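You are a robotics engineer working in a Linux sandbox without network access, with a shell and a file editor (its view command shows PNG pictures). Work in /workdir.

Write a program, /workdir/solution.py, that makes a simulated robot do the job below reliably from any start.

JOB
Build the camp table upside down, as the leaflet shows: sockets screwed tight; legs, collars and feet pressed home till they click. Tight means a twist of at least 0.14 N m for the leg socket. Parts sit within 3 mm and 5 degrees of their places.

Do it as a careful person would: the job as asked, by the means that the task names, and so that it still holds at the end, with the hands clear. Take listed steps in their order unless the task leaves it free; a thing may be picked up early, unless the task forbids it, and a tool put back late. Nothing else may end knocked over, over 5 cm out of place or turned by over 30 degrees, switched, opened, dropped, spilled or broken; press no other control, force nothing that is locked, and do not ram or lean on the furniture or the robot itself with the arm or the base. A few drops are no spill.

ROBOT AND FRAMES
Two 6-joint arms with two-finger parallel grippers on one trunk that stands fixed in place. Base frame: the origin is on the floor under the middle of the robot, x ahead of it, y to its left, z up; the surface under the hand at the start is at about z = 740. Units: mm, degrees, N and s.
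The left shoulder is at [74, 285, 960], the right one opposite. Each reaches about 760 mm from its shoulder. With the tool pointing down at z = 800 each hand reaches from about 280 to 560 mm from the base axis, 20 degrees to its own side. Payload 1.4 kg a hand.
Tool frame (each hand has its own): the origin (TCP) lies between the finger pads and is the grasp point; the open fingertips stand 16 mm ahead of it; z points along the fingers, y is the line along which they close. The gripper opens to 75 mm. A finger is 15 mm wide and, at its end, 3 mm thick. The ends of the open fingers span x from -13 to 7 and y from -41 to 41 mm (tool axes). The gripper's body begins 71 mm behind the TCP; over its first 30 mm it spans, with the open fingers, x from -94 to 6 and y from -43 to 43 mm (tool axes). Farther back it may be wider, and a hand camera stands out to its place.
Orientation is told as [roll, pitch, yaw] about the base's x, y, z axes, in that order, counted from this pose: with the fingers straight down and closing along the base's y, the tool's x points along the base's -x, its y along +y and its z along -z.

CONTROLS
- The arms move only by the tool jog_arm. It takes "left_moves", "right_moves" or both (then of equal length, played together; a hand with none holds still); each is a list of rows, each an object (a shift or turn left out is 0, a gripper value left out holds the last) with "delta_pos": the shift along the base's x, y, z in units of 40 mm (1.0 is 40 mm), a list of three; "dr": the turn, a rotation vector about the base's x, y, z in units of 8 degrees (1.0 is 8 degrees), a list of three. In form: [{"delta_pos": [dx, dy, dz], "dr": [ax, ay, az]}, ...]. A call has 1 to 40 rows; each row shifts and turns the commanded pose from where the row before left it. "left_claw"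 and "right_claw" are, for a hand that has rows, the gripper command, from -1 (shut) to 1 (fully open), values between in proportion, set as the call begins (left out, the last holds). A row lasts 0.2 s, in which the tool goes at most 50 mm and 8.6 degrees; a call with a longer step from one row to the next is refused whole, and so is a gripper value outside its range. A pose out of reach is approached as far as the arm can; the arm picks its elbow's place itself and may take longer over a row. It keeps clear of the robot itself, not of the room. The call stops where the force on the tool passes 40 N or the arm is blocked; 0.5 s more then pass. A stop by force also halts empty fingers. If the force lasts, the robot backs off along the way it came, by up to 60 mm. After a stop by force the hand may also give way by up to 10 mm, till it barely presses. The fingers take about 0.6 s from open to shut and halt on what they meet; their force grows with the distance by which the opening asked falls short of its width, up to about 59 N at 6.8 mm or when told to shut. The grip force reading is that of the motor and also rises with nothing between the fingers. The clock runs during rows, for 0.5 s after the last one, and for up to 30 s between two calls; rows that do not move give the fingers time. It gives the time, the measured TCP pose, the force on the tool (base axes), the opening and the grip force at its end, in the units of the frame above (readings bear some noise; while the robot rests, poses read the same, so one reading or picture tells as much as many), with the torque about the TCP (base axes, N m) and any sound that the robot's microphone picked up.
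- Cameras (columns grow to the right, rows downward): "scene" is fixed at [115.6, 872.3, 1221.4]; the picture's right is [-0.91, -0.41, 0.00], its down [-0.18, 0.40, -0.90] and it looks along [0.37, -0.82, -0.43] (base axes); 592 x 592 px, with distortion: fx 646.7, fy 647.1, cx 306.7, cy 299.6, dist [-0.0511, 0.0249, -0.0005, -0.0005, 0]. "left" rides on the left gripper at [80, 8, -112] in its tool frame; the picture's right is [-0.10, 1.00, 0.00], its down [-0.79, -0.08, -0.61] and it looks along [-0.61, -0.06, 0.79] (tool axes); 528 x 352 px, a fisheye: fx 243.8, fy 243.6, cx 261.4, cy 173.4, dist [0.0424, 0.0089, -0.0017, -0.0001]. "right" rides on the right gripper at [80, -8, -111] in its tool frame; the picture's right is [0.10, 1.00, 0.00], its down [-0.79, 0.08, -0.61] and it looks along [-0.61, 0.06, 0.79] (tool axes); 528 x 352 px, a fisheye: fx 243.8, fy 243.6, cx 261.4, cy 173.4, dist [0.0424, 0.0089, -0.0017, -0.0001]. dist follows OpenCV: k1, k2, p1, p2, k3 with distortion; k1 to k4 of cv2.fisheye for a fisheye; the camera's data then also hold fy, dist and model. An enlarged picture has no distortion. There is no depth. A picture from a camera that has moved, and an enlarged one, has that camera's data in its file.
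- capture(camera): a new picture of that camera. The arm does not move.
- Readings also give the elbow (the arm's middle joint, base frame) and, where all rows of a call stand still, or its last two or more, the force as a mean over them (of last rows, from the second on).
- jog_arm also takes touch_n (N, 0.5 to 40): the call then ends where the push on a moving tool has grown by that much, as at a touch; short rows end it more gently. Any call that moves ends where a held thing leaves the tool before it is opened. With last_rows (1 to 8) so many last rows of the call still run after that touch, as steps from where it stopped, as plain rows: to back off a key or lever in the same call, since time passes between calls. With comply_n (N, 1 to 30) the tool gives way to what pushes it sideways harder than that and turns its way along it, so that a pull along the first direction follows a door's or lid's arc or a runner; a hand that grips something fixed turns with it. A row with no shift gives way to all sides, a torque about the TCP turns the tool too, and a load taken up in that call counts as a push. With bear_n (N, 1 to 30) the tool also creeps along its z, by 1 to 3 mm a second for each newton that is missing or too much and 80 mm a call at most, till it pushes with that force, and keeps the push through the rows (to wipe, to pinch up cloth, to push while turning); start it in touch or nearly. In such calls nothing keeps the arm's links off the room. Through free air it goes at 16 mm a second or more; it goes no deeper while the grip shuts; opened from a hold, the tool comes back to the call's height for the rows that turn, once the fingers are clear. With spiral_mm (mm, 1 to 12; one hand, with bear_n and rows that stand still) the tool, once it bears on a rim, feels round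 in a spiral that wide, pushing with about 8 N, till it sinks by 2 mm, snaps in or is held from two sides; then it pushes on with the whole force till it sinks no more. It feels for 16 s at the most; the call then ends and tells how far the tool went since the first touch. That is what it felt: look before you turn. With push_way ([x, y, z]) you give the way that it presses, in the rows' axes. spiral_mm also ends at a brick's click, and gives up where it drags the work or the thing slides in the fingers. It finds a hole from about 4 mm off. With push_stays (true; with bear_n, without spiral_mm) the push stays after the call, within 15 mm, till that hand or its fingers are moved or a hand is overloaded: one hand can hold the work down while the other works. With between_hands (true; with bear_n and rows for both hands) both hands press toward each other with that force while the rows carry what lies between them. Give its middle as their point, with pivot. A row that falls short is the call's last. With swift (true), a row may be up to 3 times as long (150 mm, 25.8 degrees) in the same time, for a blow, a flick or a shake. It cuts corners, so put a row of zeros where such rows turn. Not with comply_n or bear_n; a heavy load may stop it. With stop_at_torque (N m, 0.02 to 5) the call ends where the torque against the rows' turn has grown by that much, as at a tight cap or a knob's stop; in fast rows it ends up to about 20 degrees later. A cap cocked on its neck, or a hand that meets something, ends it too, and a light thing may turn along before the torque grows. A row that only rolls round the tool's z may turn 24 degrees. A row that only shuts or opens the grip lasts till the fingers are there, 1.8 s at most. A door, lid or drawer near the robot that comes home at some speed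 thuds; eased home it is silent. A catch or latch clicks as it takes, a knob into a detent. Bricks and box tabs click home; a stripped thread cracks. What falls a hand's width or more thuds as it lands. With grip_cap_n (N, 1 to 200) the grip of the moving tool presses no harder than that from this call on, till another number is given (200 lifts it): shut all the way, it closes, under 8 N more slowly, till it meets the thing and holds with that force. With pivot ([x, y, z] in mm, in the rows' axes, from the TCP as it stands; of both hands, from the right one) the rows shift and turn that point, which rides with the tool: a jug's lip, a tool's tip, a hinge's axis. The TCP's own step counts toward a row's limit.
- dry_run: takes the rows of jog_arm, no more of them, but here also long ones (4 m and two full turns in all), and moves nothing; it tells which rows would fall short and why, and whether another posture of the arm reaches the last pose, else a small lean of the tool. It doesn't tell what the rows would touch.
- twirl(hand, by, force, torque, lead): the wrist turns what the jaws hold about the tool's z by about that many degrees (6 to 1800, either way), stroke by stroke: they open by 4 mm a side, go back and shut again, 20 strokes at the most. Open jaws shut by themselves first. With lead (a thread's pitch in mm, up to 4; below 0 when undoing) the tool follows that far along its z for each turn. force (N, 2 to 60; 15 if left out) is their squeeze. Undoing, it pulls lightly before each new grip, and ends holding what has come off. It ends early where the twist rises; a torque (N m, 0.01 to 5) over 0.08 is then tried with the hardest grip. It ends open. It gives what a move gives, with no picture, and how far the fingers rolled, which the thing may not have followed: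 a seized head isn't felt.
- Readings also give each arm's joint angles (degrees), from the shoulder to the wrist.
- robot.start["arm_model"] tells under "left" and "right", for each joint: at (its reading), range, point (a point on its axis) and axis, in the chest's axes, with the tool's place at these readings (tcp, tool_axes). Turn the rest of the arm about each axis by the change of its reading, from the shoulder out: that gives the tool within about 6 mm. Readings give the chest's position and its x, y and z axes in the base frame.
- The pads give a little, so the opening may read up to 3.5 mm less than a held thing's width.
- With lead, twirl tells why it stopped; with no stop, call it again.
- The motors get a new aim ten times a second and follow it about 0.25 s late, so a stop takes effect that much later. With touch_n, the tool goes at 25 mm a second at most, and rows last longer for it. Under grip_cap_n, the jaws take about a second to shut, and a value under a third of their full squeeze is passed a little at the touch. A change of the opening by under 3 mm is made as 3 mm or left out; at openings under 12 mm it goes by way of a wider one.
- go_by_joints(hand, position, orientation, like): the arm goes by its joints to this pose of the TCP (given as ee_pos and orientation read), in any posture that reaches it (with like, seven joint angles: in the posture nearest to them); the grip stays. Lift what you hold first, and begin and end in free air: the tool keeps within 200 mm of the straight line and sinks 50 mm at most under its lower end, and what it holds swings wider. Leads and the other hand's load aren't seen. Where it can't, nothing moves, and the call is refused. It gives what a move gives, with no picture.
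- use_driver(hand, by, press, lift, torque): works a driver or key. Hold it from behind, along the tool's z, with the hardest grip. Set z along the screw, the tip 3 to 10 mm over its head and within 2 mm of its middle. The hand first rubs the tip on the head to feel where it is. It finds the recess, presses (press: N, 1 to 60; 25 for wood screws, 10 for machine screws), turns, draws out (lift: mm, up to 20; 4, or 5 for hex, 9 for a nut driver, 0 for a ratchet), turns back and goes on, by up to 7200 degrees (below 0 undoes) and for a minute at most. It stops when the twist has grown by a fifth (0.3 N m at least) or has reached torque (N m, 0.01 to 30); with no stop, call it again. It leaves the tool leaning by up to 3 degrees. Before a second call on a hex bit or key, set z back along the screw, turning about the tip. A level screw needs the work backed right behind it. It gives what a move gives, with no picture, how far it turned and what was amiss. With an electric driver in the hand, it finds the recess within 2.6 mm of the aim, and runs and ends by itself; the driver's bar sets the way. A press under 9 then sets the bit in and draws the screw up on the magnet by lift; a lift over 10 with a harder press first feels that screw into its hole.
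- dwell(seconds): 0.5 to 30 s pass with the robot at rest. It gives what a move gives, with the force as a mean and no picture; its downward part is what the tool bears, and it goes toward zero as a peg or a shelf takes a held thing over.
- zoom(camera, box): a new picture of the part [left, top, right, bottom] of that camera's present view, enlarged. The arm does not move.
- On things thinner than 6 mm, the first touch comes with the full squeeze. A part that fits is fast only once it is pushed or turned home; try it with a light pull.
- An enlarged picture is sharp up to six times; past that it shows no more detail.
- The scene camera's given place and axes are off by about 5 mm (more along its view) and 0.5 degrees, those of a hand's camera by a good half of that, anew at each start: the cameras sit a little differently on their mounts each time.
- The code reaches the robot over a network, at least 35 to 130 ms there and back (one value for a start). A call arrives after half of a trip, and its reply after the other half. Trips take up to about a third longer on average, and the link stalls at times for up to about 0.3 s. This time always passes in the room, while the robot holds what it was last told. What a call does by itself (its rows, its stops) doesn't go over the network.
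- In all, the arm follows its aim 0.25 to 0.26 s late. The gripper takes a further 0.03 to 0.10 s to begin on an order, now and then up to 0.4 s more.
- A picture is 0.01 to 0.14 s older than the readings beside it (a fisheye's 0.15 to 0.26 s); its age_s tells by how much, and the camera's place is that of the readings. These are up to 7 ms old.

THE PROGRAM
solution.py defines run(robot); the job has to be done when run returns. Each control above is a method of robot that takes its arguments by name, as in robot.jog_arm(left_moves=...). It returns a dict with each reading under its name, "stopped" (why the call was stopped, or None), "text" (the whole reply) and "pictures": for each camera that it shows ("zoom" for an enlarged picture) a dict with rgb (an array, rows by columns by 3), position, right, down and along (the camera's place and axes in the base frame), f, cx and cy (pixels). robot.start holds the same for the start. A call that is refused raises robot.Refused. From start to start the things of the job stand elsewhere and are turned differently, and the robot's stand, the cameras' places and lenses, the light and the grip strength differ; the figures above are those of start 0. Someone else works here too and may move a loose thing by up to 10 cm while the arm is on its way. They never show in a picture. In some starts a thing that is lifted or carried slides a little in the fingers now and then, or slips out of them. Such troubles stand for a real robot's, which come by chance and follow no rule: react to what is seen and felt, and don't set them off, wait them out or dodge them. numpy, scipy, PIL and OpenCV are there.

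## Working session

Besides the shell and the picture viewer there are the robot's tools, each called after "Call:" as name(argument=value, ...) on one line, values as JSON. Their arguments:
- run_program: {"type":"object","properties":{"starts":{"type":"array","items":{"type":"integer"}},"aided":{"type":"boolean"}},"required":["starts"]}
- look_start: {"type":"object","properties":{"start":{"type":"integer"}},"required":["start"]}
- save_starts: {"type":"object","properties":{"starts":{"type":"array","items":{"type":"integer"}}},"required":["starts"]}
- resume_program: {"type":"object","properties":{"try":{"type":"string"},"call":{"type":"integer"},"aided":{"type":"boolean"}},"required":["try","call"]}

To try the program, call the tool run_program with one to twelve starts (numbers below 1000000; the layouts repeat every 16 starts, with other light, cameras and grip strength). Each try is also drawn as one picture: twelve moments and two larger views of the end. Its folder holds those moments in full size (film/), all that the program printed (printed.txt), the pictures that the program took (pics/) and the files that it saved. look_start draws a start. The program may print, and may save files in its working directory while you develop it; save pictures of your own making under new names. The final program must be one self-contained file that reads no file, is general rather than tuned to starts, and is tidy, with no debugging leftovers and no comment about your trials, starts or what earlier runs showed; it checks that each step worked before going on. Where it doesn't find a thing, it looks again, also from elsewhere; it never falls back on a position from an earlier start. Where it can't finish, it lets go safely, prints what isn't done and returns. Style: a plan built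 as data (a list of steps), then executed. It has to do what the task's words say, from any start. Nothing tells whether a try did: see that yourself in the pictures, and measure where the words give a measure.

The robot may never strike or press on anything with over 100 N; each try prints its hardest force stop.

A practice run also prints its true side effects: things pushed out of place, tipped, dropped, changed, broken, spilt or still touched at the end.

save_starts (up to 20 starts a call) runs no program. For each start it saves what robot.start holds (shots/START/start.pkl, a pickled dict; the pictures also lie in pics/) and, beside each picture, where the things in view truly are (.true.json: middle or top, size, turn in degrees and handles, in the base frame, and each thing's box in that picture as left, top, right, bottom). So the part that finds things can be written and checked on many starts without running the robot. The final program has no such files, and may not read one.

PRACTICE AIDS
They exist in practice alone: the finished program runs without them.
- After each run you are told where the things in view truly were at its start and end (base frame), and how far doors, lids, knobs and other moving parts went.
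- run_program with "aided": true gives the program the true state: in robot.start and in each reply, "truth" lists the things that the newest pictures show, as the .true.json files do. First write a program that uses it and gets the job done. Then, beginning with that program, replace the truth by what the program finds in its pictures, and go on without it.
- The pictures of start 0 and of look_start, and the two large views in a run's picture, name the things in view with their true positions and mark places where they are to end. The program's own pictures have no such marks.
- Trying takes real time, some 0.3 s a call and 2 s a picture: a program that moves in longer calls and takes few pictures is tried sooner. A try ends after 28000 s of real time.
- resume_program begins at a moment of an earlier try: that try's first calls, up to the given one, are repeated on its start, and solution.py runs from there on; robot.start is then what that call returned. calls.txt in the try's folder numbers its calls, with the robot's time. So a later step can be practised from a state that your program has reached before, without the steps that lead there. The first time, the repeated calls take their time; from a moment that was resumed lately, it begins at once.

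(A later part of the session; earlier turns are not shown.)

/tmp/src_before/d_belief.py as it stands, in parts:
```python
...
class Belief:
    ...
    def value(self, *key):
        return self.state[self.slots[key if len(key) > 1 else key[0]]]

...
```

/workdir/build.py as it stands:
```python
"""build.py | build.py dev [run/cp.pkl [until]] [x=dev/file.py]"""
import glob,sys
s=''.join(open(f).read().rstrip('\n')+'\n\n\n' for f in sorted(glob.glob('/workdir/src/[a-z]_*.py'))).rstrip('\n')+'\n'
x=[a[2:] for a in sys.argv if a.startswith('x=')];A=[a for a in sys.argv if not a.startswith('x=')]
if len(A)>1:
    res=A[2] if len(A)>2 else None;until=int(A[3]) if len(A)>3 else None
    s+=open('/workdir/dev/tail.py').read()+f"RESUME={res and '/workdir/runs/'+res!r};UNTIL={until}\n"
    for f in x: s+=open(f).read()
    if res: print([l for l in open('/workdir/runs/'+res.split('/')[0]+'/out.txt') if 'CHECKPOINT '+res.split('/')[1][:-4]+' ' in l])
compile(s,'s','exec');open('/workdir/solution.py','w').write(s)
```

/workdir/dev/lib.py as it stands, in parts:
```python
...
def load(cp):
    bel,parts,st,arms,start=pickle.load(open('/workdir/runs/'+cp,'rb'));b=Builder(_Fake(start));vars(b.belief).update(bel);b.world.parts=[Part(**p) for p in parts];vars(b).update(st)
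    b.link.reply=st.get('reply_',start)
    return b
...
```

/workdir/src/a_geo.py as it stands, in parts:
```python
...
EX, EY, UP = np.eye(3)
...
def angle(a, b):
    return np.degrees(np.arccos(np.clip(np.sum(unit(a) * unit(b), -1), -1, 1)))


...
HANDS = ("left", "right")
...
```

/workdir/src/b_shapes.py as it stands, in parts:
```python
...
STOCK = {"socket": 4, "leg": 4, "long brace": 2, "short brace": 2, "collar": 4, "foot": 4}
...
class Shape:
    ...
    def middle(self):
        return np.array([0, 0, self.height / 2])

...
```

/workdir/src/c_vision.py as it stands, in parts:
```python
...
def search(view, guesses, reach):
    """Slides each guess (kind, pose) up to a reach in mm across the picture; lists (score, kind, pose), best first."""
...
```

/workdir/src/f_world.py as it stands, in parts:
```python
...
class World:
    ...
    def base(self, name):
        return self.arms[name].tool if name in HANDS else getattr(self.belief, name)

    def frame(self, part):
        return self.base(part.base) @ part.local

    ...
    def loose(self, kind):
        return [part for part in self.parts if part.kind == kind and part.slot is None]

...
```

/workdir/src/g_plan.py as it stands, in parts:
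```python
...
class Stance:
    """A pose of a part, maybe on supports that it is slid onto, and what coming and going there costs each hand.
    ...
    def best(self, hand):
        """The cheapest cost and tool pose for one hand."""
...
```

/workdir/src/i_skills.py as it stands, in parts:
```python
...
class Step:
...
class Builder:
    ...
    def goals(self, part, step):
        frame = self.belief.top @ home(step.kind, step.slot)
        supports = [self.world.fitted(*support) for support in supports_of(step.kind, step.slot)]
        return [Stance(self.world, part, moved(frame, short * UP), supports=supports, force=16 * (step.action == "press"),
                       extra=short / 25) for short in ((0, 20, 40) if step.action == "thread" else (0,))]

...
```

View /tmp/a.png

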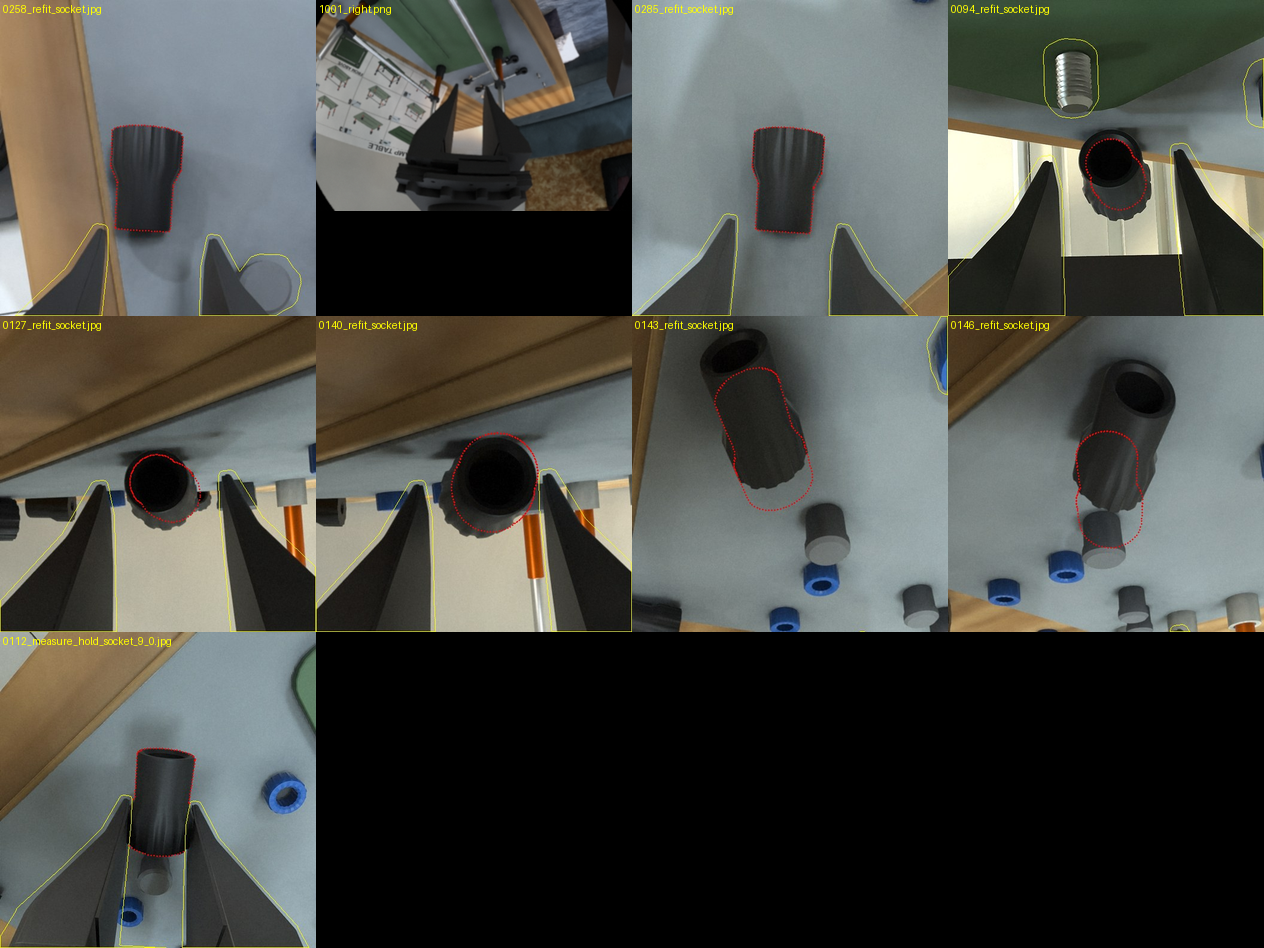

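```bash
cd /workdir; W=175 dev/o 028_start39 738 830 all | grep -v -e ' obs ' -e measure_hold -e remeasure  -e identify -e inspect -e CHECKP -e deliver -e ' ease ' | head -50; echo; grep -h -e '\. press' -e 'perform ' runs/028_start{34,35,36,39,33,32,43}/out.txt | awk '/perform/{p=$4; next} /snap/{print p, $0}' | sed -e 's/  */ /g' -e 's/lag \[[^]]*\]//' -e 's/Mz.*//' | awk '{print}' | grep -v foot | cut -c1-90 | head -70
```

```text
[738 1292] . press [ 400. -158.7 862.3] lag [ -1.5 3.4 -0.4 -10.8 -5.6 -13. ] F [ 0.1 -0.3 -1. ] Mz 0.02 w 14.4
[739 1293] . press [ 399.4 -158.2 861.2] lag [ -2.8 6.1 -0.4 -22. -11.5 -22.3] F [ 2. -0.7 2.8] Mz -0.02 w 14.4
[740 1294] . press [ 399.1 -158.8 860.5] lag [ -4.1 9. -0.5 -33.9 -16.5 -33.3] F [0.8 0.3 6.7] Mz 0.01 w 14.4
[741 1295] . press [ 398.3 -159.2 859.2] lag [ -5.5 11.8 -0.5 -45.7 -21.9 -42.4] F [ 0.7 0.3 10.4] Mz 0.04 w 14.4
[742 1296] . press [ 397.3 -159.4 858. ] lag [ -6.8 14.5 -0.5 -57.7 -27.7 -51.1] F [ 1.6 0.8 13.2] Mz -0.01 w 14.4
[743 1297] . press [ 396.6 -160. 856.3] lag [ -8.2 17.3 -0.4 -70.5 -33.2 -58.6] F [ 1.6 0.1 16.1] Mz 0.0 w 14.4 heard: snap
[743 1297] = True
[743 1297] release right <leg right 2> [ 406.6 -156.8 776. ]
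[745 1300] . grip [ 400.6 -159.4 861.4] lag [-0.3 1.2 -0.2 -3.9 -0.6 -5.3] F [ 1. 0.9 -0.4] Mz -0.03 w 29.6
[746 1302] perform leg/1
[746 1302] press leg/1
[746 1302] confirm right <leg top 1>
[748 1302] refit leg [653.6 30.5 857.1] tilt 0.0 q0.00 v0.0 moved [ 0. 0. 0. -0. 0. 1.]
[748 1302] = False
[752 1311] refit leg [654.2 31.1 876. ] tilt 0.1 q0.66 v1.0 moved [-0.1 0. 0. 0.4 0.3 19.9]
[752 1311] = True
[752 1311] grasp <leg top 1> M(left ga50+ w16 [-7.3 0. 85.1] S[654.1 31. 796. ]t0)
[753 1319] . grip [ 319.2 291.5 1250. ] lag [-0. 0.1 -0.2 0.5 -0.2 -0.5] F [ 0. -0.4 -0.2] Mz 0.01 w 30.4
[761 1334] . grip [649.6 36.2 881. ] lag [-0. -0. 0.1 0.1 -0.3 0.6] F [ 1.5 0.1 -0.4] Mz -0.01 w 10.8
[761 1334] SETBACK the left fingers didn't close on the part as they should
[761 1334] FAILED _perform2 leg/1 the left fingers didn't close on the part as they should
[761 1334] recover
[761 1334] free_hand left
[762 1334] release left <leg top 1> [654.4 30.6 796.1]
[764 1337] . grip [650.1 36.6 880.5] lag [0. 0.2 0.1 0.1 0.4 1.2] F [ 0.2 -0.5 -0.1] Mz -0.02 w 29.6
[765 1339] confirm left <leg top 1>
[767 1339] refit leg [656.7 31.5 854.9] tilt 0.1 q0.66 v1.0 moved [ 0. 0.1 -0. 1.3 1. -21.2]
[767 1339] = True
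[767 1339] survey {'socket': 4, 'leg': 4, 'long brace': 2, 'short brace': 2, 'collar': 4, 'foot': 4}
[767 1339] perform leg/1
[767 1339] press leg/1
[767 1339] confirm right <leg top 1>
[769 1339] refit leg [654.5 29.5 877.1] tilt 0.2 q0.65 v1.0 moved [-0.1 -0.2 -0. -2. -0.4 22.2]
[769 1339] = True
[769 1339] grasp <leg top 1> M(left ga50+ w16 [-7.3 0. 85.1] S[654.6 29.3 797.1]t0)
[770 1347] . grip [628.1 53.3 901.2] lag [ 0. -0.3 0.1 0.5 0.9 2.2] F [ 1.2 -0.7 -0.5] Mz -0.03 w 29.6
[780 1358] . grip [649.7 33.5 883.6] lag [ 0.1 0.2 -0.1 0. -0.1 0. ] F [0.4 0.8 0. ] Mz -0.01 w 10.8
[780 1358] SETBACK the left fingers didn't close on the part as they should
[780 1358] FAILED _perform2 leg/1 the left fingers didn't close on the part as they should
[780 1358] recover
[780 1358] free_hand left
[781 1359] release left <leg top 1> [654.5 29. 797.1]
[783 1362] . grip [650.2 34.9 883.4] lag [-0. 0. -0.2 -0.4 -1.1 0.1] F [ 1.3 0. -0.1] Mz 0.0 w 29.6
[784 1363] confirm left <leg top 1>
[786 1363] refit leg [655.9 29. 858.4] tilt 0.1 q0.65 v1.0 moved [ 0.1 0.2 0. 0.7 -1.2 -18.6]
[786 1363] = True
[786 1363] survey {'socket': 4, 'leg': 4, 'long brace': 2, 'short brace': 2, 'collar': 4, 'foot': 4}
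[786 1363] perform long brace/2
[786 1363] thread long brace/2
[786 1363] route long brace [547.4 263.6 764.1] [M(left ga21+ w7 [-2.9 -2.8 15.6] S[451.4 -34.9 861.1]t0)] 0s

leg/1 [630 1259] . press [624.6 103.1 834. ]  F [-1.6 -1.7 7.9] 
leg/3 [668 1308] . press [460.6 150.5 860.6]  F [-0.2 0. 12.8] 
leg/2 [705 1356] . press [ 393.3 -103.3 861.2]  F [ 2.1 2.6 14.3] 
collar/2 [854 1563] . press [398.4 -97.7 896.4]  F [ 0.5 0.5 23.4] 
collar/1 [898 1623] . press [620.9 115.3 897.4]  F [-2. 1.3 13.6] 
collar/3 [968 1714] . press [448.3 148.3 895.1]  F [-1.1 -1.7 13.1] 
leg/1 [736 1440] . press [583.7 140.8 851.8]  F [-1.5 2.6 11.7] 
leg/0 [773 1492] . press [ 513.9 -119.7 896.7]  F [-0.4 -2.5 17.6] 
leg/3 [815 1550] . press [416.7 168.3 859.1]  F [ 1.1 1.6 12.8] 
leg/2 [850 1600] . press [352.3 -79.2 897.2]  F [ 1.5 -0.1 12.7] 
collar/1 [1065 1900] . press [578.3 142.9 896.2]  F [-0.5 2. 13.4] 
collar/0 [1110 1962] . press [ 513.2 -121.1 896.4]  F [-0.8 -1. 19.9] 
leg/0 [664 1187] . press [ 560.9 -217.1 857.5]  F [-1.4 0.1 16. ] 
leg/3 [704 1241] . press [485.8 83.5 856.4]  F [ 0.5 0.3 12.8] 
leg/2 [743 1297] . press [ 396.6 -160. 856.3]  F [ 1.6 0.1 16.1] 
collar/0 [914 1534] . press [ 557.6 -215.7 895.5]  F [ 0.4 0.1 15.8] 
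collar/3 [957 1594] . press [483.6 95.5 896.6]  F [-6. 2.8 20.6] 
collar/2 [996 1649] . press [ 406.7 -156.3 894.5]  F [ 1.1 1. 19.6] 
leg/1 [718 1388] . press [532.3 214.4 857.4]  F [-1.3 -0.3 15.4] 
leg/0 [757 1441] . press [472.2 -44.2 879. ]  F [ 0.3 -0.4 17.3] 
leg/3 [796 1500] . press [367.4 251.4 855.3]  F [-2. 0.5 13.3] 
collar/1 [1166 2630] . press [527.5 217.1 897.5]  F [-3.9 -1.2 15.6] 
collar/0 [1205 2684] . press [467.2 -42. 896.3]  F [ 0.3 0.5 19.1] 
collar/3 [1260 2775] . press [368.8 254.8 898.8]  F [-1.2 -0.7 19.6] 
leg/1 [635 1226] . press [537.8 161.9 831.3]  F [ 0.7 0. 14.5] 
leg/0 [669 1275] . press [475.2 -87.5 878.2]  F [ 2.2 0.3 16. ] 
leg/3 [689 1306] . press [381.1 209.4 877.8]  F [ 0.6 -0.1 17.2] 
leg/2 [726 1356] . press [313.7 -43. 879.3]  F [ 0.2 0.1 17.2] 
collar/1 [963 1688] . press [540.5 167. 897.7]  F [-0.3 -0.8 16.9] 
collar/0 [1003 1742] . press [473.3 -88.7 896.3]  F [-1.7 -2.8 21.1] 
collar/3 [1062 1837] . press [381.3 208. 898. ]  F [-0.3 1.5 19.3] 
collar/2 [1108 1899] . press [309.8 -48.3 891.4]  F [ 0.5 -1.4 20.8] 
leg/1 [691 1301] . press [529.7 107.9 856.3]  F [0. 0. 2.5] 
leg/0 [710 1332] . press [ 460.3 -136.3 881.6]  F [ 0.7 0.1 16.6] 
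leg/3 [731 1363] . press [372.1 165.6 882.6]  F [ 1.2 -1.4 16.9] 
leg/2 [768 1411] . press [300.2 -88.5 931.9]  F [ 0.7 0.2 16.5] 
collar/1 [981 1691] . press [526.4 116.3 896.9]  F [-3. 1.3 15.8] 
collar/2 [1147 1891] . press [307.4 -82.6 899.8]  F [-1. -1.6 20.2] 
collar/0 [1191 1948] . press [ 466.1 -126.4 892.9]  F [-2.6 -0.6 22.9] 
```

```bash
cd /workdir; for s in 35 41 43; do grep -B1 'perform collar/3' runs/028_start$s/out.txt | grep CHECK | tail -1; done; cat > /tmp/c.py <<'E'
exec(open('/workdir/dev/base.py').read())
import re
for s in (35,41,43):
    L=open(f'/workdir/runs/028_start{s}/out.txt').read().split('\n')
    cp=[re.search(r'cp\d+',L[i-1]).group() for i,l in enumerate(L) if 'perform collar/3' in l and 'CHECK' in L[i-1]][-1]
    b=load(f'028_start{s}/{cp}.pkl');W=b.world;print(s,cp,b.belief.value('top'))
    for p in W.parts:
        if p.kind in STOCK and p.kind not in('leg',): print('  ',p.kind,p.slot,p.done,W.middle(p).round(),round(angle(W.frame(p)[:3,2],UP)))
    for p in W.loose('collar'):
        st=Stance(W,p,W.frame(p));print(' start',[round(st.best(h)[0],2) for h in HANDS])
        for slot in(2,3):
            g=b.goals(p,Step('collar',slot,'press'))[0];print(' goal',slot,g.frame[:3,3],[round(g.best(h)[0],2) for h in HANDS])
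E
python /tmp/c.py 2>&1 | cut -c1-200
```

```text
[1113 1967] CHECKPOINT cp22 pics 313 cpu 341
[1139 2177] CHECKPOINT cp22 pics 373 cpu 572
[1194 1952] CHECKPOINT cp18 pics 331 cpu 381
35 cp22 [-14.13 468.82  26.76]
   short brace 0 True [437. -99. 876.] 0
   short brace 1 True [501. 153. 876.] 0
   long brace 0 True [551.   6. 866.] 0
   long brace 2 True [386.  47. 866.] 0
   socket 2 True [355. -79. 778.] 0
   foot None False [ 504. -326.  763.] 1
   collar 0 True [ 520. -120.  888.] 0
   collar None False [ 454. -316.  756.] 1
   collar 1 True [583. 132. 888.] 0
   foot None False [ 407. -379.  763.] 1
   foot None False [ 558. -324.  763.] 1
   foot None False [ 525. -199.  763.] 1
   collar None False [ 305. -120.  745.] 1
   socket 0 True [ 520. -120.  778.] 0
   socket 3 True [418. 174. 778.] 0
   socket 1 True [583. 132. 778.] 0
 start [np.float64(inf), np.float64(inf)]
 goal 2 [354.67 -78.57 881.67] [np.float64(0.91), np.float64(0.54)]
 goal 3 [418.12 173.57 881.67] [np.float64(0.57), np.float64(1.76)]
 start [np.float64(inf), np.float64(inf)]
 goal 2 [354.67 -78.57 881.67] [np.float64(0.91), np.float64(0.54)]
 goal 3 [418.12 173.57 881.67] [np.float64(0.57), np.float64(1.76)]
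41 cp22 [-13.96 362.41 108.46]
   short brace 0 True [331. -18. 877.] 0
   short brace 1 True [394. 235. 877.] 0
   long brace 0 True [445.  88. 867.] 0
   long brace 2 True [280. 129. 867.] 0
   socket 3 True [311. 255. 779.] 0
   foot None False [ 447. -239.  764.] 1
   foot None False [ 410. -281.  763.] 1
   collar 2 True [249.   3. 889.] 0
   foot None False [374. -87. 764.] 0
   socket 0 True [414. -38. 779.] 0
   collar 0 True [414. -38. 889.] 0
   collar 1 True [476. 214. 889.] 0
   foot None False [ 549. -291.  753.] 0
   collar None False [ 348. -323.  746.] 0
   socket 1 True [476. 214. 779.] 0
   socket 2 True [249.   3. 779.] 0
 start [np.float64(inf), np.float64(inf)]
 goal 2 [248.55   2.81 882.64] [np.float64(0.57), np.float64(0.65)]
 goal 3 [311.29 255.13 882.64] [np.float64(0.41), np.float64(2.6)]
43 cp18 [-14.39 423.18  25.26]
   short brace 0 True [ 391. -101.  876.] 0
   short brace 1 True [456. 151. 876.] 0
   long brace 0 True [506.   4. 866.] 0
   long brace 2 True [341.  46. 866.] 0
   foot None False [ 482. -315.  763.] 1
   collar 2 True [309. -80. 888.] 0
   collar None False [ 408. -318.  756.] 0
   collar 1 True [538. 130. 888.] 0
   socket 0 True [ 473. -122.  778.] 0
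   socket 3 True [373. 172. 778.] 0
   foot None False [ 517. -365.  763.] 1
   foot None False [ 491. -192.  763.] 0
   foot None False [ 627. -383.  752.] 0
   collar 0 True [ 473. -122.  888.] 0
   socket 2 True [309. -80. 778.] 0
   socket 1 True [538. 130. 778.] 0
 start [np.float64(inf), np.float64(inf)]
 goal 2 [308.53 -79.53 881.55] [np.float64(0.81), np.float64(0.5)]
 goal 3 [373.17 172.31 881.55] [np.float64(0.52), np.float64(1.3)]
```

```bash
cd /workdir; wc -l src/*.py dev/tail.py build.py; cat src/a_geo.py src/b_shapes.py
```

```text
   199 src/a_geo.py
   138 src/b_shapes.py
   346 src/c_vision.py
   163 src/d_belief.py
   221 src/e_arm.py
   226 src/f_world.py
   386 src/g_plan.py
    95 src/h_find.py
   503 src/i_skills.py
   147 dev/tail.py
    10 build.py
  2434 total
"""Builds the camp table upside down: sockets, legs, braces, collars and feet.

The hand cameras calibrate the arms against the board and the table top, and measure every
part before it is gripped, in the fingers and where it ends up. A small planner picks hand,
grip and path, and sets a part down in between where one grip can't do the move.
Lengths are in mm, angles in degrees, poses are 4x4 matrices in the robot's base frame.
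"""
import contextlib
import copy
import functools
import itertools
import math
import re
from dataclasses import dataclass, field, replace

import cv2
import numpy as np
from scipy.linalg import block_diag
from scipy.ndimage import gaussian_filter1d, maximum_filter1d
from scipy.sparse.csgraph import dijkstra
from scipy.spatial.distance import cdist
from scipy.spatial.transform import Rotation

cv2.setNumThreads(1)


class Setback(Exception):
    """An attempt didn't work out; looking again and retrying may help."""


class Stopped(Setback):
    """The robot ended a move early."""


# ---------------------------------------------------------------- rigid motion

EX, EY, UP = np.eye(3)


def norm(v):
    return np.sqrt(np.sum(np.square(v), axis=-1))


def unit(v):
    v = np.asarray(v, float)
    return v / np.maximum(norm(v), 1e-12)[..., None]


def rotation(vector):
    return Rotation.from_rotvec(vector, degrees=True).as_matrix()


def rotvec(matrix):
    return Rotation.from_matrix(matrix).as_rotvec(degrees=True)


def pose(turn=np.eye(3), at=(0, 0, 0)):
    turn, at = np.asarray(turn, float), np.asarray(at, float)
    out = np.zeros(np.broadcast_shapes(turn.shape[:-2], at.shape[:-1]) + (4, 4))
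    out[..., :3, :3], out[..., :3, 3], out[..., 3, 3] = turn, at, 1
    return out


def shift(x=0.0, y=0.0, z=0.0):
    return pose(at=(x, y, z))


def spin(axis, degrees):
    return pose(rotation(np.multiply.outer(np.asarray(degrees, float), axis)))


def inverse(frame):
    back = np.swapaxes(frame[..., :3, :3], -1, -2)
    return pose(back, -(back @ frame[..., :3, 3:])[..., 0])


def carry(frame, points):
    return np.asarray(points, float) @ frame[:3, :3].T + frame[:3, 3]


def moved(frame, by):
    return pose(frame[..., :3, :3], frame[..., :3, 3] + by)


def nudged(frame, twist):
    """Turns a frame about its own origin and shifts it, both in base axes."""
    return pose(rotation(twist[:3]) @ frame[:3, :3], frame[:3, 3] + twist[3:])


def twist_between(start, end):
    turn = rotvec(end[..., :3, :3] @ np.swapaxes(start[..., :3, :3], -1, -2))
    return np.concatenate([turn, end[..., :3, 3] - start[..., :3, 3]], -1)


def angle(a, b):
    return np.degrees(np.arccos(np.clip(np.sum(unit(a) * unit(b), -1), -1, 1)))


def swing(a, b):
    """The shortest turn that takes direction a to direction b."""
    return unit(np.cross(a, b)) * angle(a, b)


def pointing(heading, tilt, at):
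    """A tool pose: fingers down, then tilted toward the heading."""
    return pose(at=at) @ spin(UP, heading) @ spin(EY, 180 - np.asarray(tilt, float))


# ---------------------------------------------------------------- arm kinematics

HANDS = ("left", "right")
SIDE = {"left": -1.0, "right": 1.0}
MOUNT = {"left": np.array([60.0, 300.0, 960.0]), "right": np.array([60.0, -300.0, 960.0])}
SHOULDER, UPPER_ARM, FOREARM, WRIST = 20.0, 264.0, math.hypot(245, 60), 74.0
FOREARM_BEND = math.atan2(60, 245)
TOOL_OFFSET, TOOL_LENGTH = 44.0, 166.3
JOINT_LOW = np.array([-148.0, -88.0, 22.0, -88.0, 2.0, -118.0])
JOINT_HIGH = np.array([148.0, 118.0, 175.0, 88.0, 178.0, 118.0])
JOINT_FRICTION = np.array([0.13, 0.33, 0.25, 0.26, 0.26, 0.15])
JOINT_STIFFNESS = np.array([80.0, 80.0, 80.0, 10.0, 10.0, 10.0])


def chain(hand, joints):
    """Tool pose, and a point on each joint's axis with that axis."""
    q = np.radians(joints)[..., None]
    side = SIDE[hand]
    yaw = side * q[..., 0, :]
    out = np.cos(yaw) * EX + np.sin(yaw) * EY
    across = np.cos(yaw) * EY - np.sin(yaw) * EX

    def leaning(t):
        return np.sin(t) * out + np.cos(t) * UP

    pitch = q[..., 1, :] + q[..., 2, :] + q[..., 3, :]
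    mount = MOUNT[hand] + 0 * out
    shoulder = mount + SHOULDER * out
    elbow = shoulder + UPPER_ARM * leaning(q[..., 1, :])
    wrist = elbow + FOREARM * leaning(q[..., 1, :] + q[..., 2, :] - FOREARM_BEND)
    cross = wrist + WRIST * leaning(pitch)
    back = leaning(pitch + math.pi / 2)
    sway, roll = side * (math.pi / 2 - q[..., 4, :]), side * q[..., 5, :]
    z = np.cos(sway) * leaning(pitch) + np.sin(sway) * across
    x = np.cos(roll) * back + np.sin(roll) * np.cross(z, back)
    tool = pose(np.stack([x, np.cross(z, x), z], -1), cross + TOOL_LENGTH * z + TOOL_OFFSET * x)
    points = np.stack([mount, shoulder, elbow, wrist, cross, cross], -2)
    axes = np.stack([side * UP + 0 * out, across, across, across, side * back, side * z], -2)
    return tool, points, axes


def forward(hand, joints):
    return chain(hand, joints)[0]


def backward(hand, tool):
    """Joint angles for tool poses; they lie outside the limits where a pose is out of reach."""
    side = SIDE[hand]
    x, z = tool[..., :3, 0], tool[..., :3, 2]
    cross = tool[..., :3, 3] - TOOL_LENGTH * z - TOOL_OFFSET * x - MOUNT[hand]
    out = unit(cross * [1, 1, 0])
    sway = np.arcsin(np.clip(np.sum(z * np.cross(UP, out), -1), -1, 1))
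    pitch = np.arctan2(np.sum(z * out, -1), z[..., 2]) % (2 * math.pi)
    far = np.sum(cross * out, -1) - SHOULDER - WRIST * np.sin(pitch)
    high = cross[..., 2] - WRIST * np.cos(pitch)
    cosine = (far**2 + high**2 - UPPER_ARM**2 - FOREARM**2) / (2 * UPPER_ARM * FOREARM)
    bend = np.arccos(np.clip(cosine, -1, 1))
    lift = np.arctan2(far, high) - np.arctan2(FOREARM * np.sin(bend), UPPER_ARM + FOREARM * np.cos(bend))
    back = np.cos(pitch)[..., None] * out - np.sin(pitch)[..., None] * UP
    roll = np.arctan2(np.sum(x * np.cross(z, back), -1), np.sum(x * back, -1))
    elbow = bend + FOREARM_BEND
    return np.degrees(np.stack([side * np.arctan2(out[..., 1], out[..., 0]), lift, elbow,
                                pitch - lift - elbow, math.pi / 2 - side * sway, side * roll], -1))


def joint_room(joints):
    """Degrees left to the nearest joint limit."""
    return np.minimum(joints - JOINT_LOW, JOINT_HIGH - joints).min(-1)


def wind_up(hand, joints, force):
    """How far the soft joints must be aimed beyond where they stand to exert a force with the fingers."""
    tool, points, axes = chain(hand, joints)
    torques = np.sum(axes * np.cross((tool[..., None, :3, 3] - points) / 1000, force), -1)
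    return np.degrees(torques / JOINT_STIFFNESS)


def lag(hand, joints, force):
    """How many mm the fingers stay behind their aim, along any base axis, while they press down with a force."""
    return np.abs(forward(hand, joints + wind_up(hand, joints, -force * UP)) - forward(hand, joints))[..., :3, 3].max(-1)


def weight_torques(hand, joints):
    """Rough gravity load (N m) on the shoulder, the elbow and the two wrist joints."""
    tool, points, axes = chain(hand, joints)
    masses = np.triu(np.tile([1.0, 0.9, 0.75, 0.7], (4, 1)))
    ends = np.concatenate([points[..., 2:5, :], points[..., 4:5, :] + 140 * tool[..., None, :3, 2]], -2)
    levers = masses @ ((points[..., 1:5, :] + ends) / 2) - masses.sum(1)[:, None] * points[..., 1:5, :]
    return np.sum(np.cross(levers, -9.81e-3 * UP) * axes[..., 1:5, :], -1)


# ---------------------------------------------------------------- the kit and the hands

# Heights are counted from the board's face, places from the middle of the board or the top.
BOARD_HALF, BOARD_THICK = np.array([155.0, 418.5]), 11.0
BOARD_HEIGHT = 740 + BOARD_THICK
TABLE_LOW, TABLE_HIGH = np.array([-200.0, -620.0]), np.array([450.0, 620.0])
TOP_HALF, TOP_THICK = np.array([115.0, 160.0]), 6.0
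STOCK = {"socket": 4, "leg": 4, "long brace": 2, "short brace": 2, "collar": 4, "foot": 4}
CORNERS = [(85.0, -130.0), (85.0, 130.0), (-85.0, -130.0), (-85.0, 130.0)]
CUPS = [(115.0, -212.0 - 57 * k) for k in range(4)]
CRADLES = [("short brace", 211.0), ("short brace", 269.0), ("long brace", 327.0), ("long brace", 385.0)]
LEAFLET = (shift(170, 0, -BOARD_THICK) @ spin(EY, 25), (0, -235, 0), (200, 235, 340))
RING = np.stack([np.cos(np.arange(48) * math.pi / 24), np.sin(np.arange(48) * math.pi / 24)], -1)


def lathe(material, profile, frame=np.eye(4)):
    """Convex pieces (material, vertices) of a turned shape given as (radius, height) pairs."""
    rings = [carry(frame, np.c_[r * RING, np.full(len(RING), z)]) for r, z in profile]
    return [(material, np.vstack(pair)) for pair in zip(rings, rings[1:])]


def block(low, high):
    return np.array(list(itertools.product(*zip(low, high))), float)


@dataclass
class Shape:
    """Convex pieces for vision, cylinders for collisions, and what matters for gripping it.

    The bands (from, to, diameter) lie along z; in a brace, whose eyes lie a rod's length to each
    side, along x. The tilts are those in which it rests on a level surface.
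    """
    pieces: list
    cylinders: list
    height: float
    bands: list = ()
    rod: float = 0.0
    symmetries: np.ndarray = field(default_factory=lambda: spin(UP, np.arange(0, 360, 10)))
    tilts: tuple = (0,)
    squeeze: float = 200.0

    @property
    def middle(self):
        return np.array([0, 0, self.height / 2])

    @property
    def long(self):
        return self.rod > 0 or self.height > 50

    @property
    def mouth(self):
        return self.height * UP

    @property
    def vertices(self):
        return np.vstack([vertices for _, vertices in self.pieces])


def turned(profiles, steps, bands=(), **more):
    pieces = [piece for material, profile in profiles for piece in lathe(material, profile)]
    cylinders = [((0, 0, low), (0, 0, high), diameter / 2) for low, high, diameter in steps]
    return Shape(pieces, cylinders, steps[-1][1], bands or steps, **more)


def brace_shape(half):
    pieces = lathe("steel", [(3.5, z) for z in np.linspace(25 - half, half - 25, 5)], shift(z=5) @ spin(EY, 90))
    cylinders = [((25 - half, 0, 5), (half - 25, 0, 5), 3.5)]
    for end in (-1, 1):
        pieces += lathe("dark", [(11.3, 0), (12, 0.7), (12, 9.3), (11.3, 10)], shift(x=end * half))
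        pieces.append(("dark", block((end * (half - 25), -5, 0.5), (end * (half - 11), 5, 9.5))))
        cylinders.append(((end * half, 0, 0), (end * half, 0, 10), 12))
        cylinders.append(((end * (half - 25), 0, 5), (end * (half - 11), 0, 5), 6))
    return Shape(pieces, cylinders, 10, [(26 - half, half - 26, 7)], half, spin(UP, [0, 180]))


SHAPES = {
    "socket": turned([("dark", [(14.85, 0), (14.85, 14), (12, 20.3), (12, 39.4), (11.5, 40)])],
                     [(0, 16, 30), (16, 20, 27), (20, 40, 24)], [(0, 14, 30), (20, 40, 24)], tilts=(0, 96.4, 180)),
    "leg": turned([("orange", [(6.5, 0), (8, 1.5), (8, 45), (8, 87.5), (7.5, 88)]),
                   ("steel", [(6, 88), (6, 125), (6, 158), (4.5, 160)])],
                  [(0, 88, 16), (88, 160, 12)], tilts=(90,)),
    "collar": turned([("blue", [(10.4, 0), (11, 0.6), (11, 11.4), (10.4, 12)])], [(0, 12, 22)], tilts=(0, 90)),
    "foot": turned([("rubber", [(10.1, 0), (10.1, 12.6), (11.5, 17.6), (11.5, 21)]), ("cap", [(11.5, 21), (9.8, 22.7)])],
                   [(0, 14, 20.2), (14, 22.7, 23)], [(0, 12.6, 20.2), (15.5, 22, 23)], tilts=(0, 85.4, 180), squeeze=20),
    "long brace": brace_shape(130),
    "short brace": brace_shape(85),
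    "stud": turned([("steel", [(3.9, 0), (3.9, 9.8), (2.8, 11.2)])], [(0, 11.2, 8)]),
    "cup": turned([("steel", [(13, 0), (13, 22)])], [(0, 22, 26)]),
}


def resting(kind, tilt, heading, at):
    """The pose of a part that rests at this tilt, its middle over a point of a level surface."""
    shape = SHAPES[kind]
    frame = spin(UP, heading) @ spin(EY, tilt) @ shift(*-shape.middle)
    return moved(frame, at - UP * carry(frame, shape.vertices)[:, 2].min())


# Cross sections of a finger from its tip back: z, least x, and its thickness at the front and back edges.
FINGER = [(16, -5.6, 2.7, 2.7), (-11.4, -25.4, 7.6, 5), (-35, -39.3, 17.2, 10), (-53, -68, 25, 18), (-63, -94, 26, 22)]
EYE = pose(rotation(-37.6 * EY) @ rotation(90 * UP), (80, 0, -112))
CAMERA_BODY = block((7, -22, -140), (105, 22, -105))


def finger_pieces(width, sections=FINGER):
    """Both fingers as convex pieces in the tool frame."""
    rings = [np.array([(7, 0, z), (x, 0, z), (7, front, z), (x, back, z)]) + [0, width / 2, 0]
             for z, x, front, back in sections]
    return [np.vstack(pair) * [1, side, 1] for side in (1, -1) for pair in zip(rings, rings[1:])]


def hand_pieces(width):
    half = max(45, width / 2 + 26)
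    body = [block((-94, -half, -74), (7, half, -63)), block((-94, -43, -101), (7, 43, -74))]
    body += [vertices for _, vertices in lathe("dark", [(31, -200), (31, -101)], shift(x=-TOOL_OFFSET))]
    return finger_pieces(width) + body


# How far above the top's face the parts belong.
LEG_FLOOR = 18.0
SEATS = {"socket": 0, "leg": LEG_FLOOR, "long brace": LEG_FLOOR + 85, "short brace": LEG_FLOOR + 95,
         "collar": LEG_FLOOR + 106, "foot": LEG_FLOOR + 146}


def supports_of(kind, slot):
    """The kinds and slots of what a part is put on."""
    slots = [slot, slot + (1 if kind == "long brace" else 2)] if SHAPES[kind].rod else [slot]
    return [({"socket": "stud", "leg": "socket"}.get(kind, "leg"), k) for k in slots]


def home(kind, slot):
    x, y = CORNERS[slot]
    height = TOP_THICK + SEATS[kind]
    if kind == "long brace":
        return shift(x, 0, height) @ spin(UP, 90)
    return shift(x * (kind != "short brace"), y, height)
```

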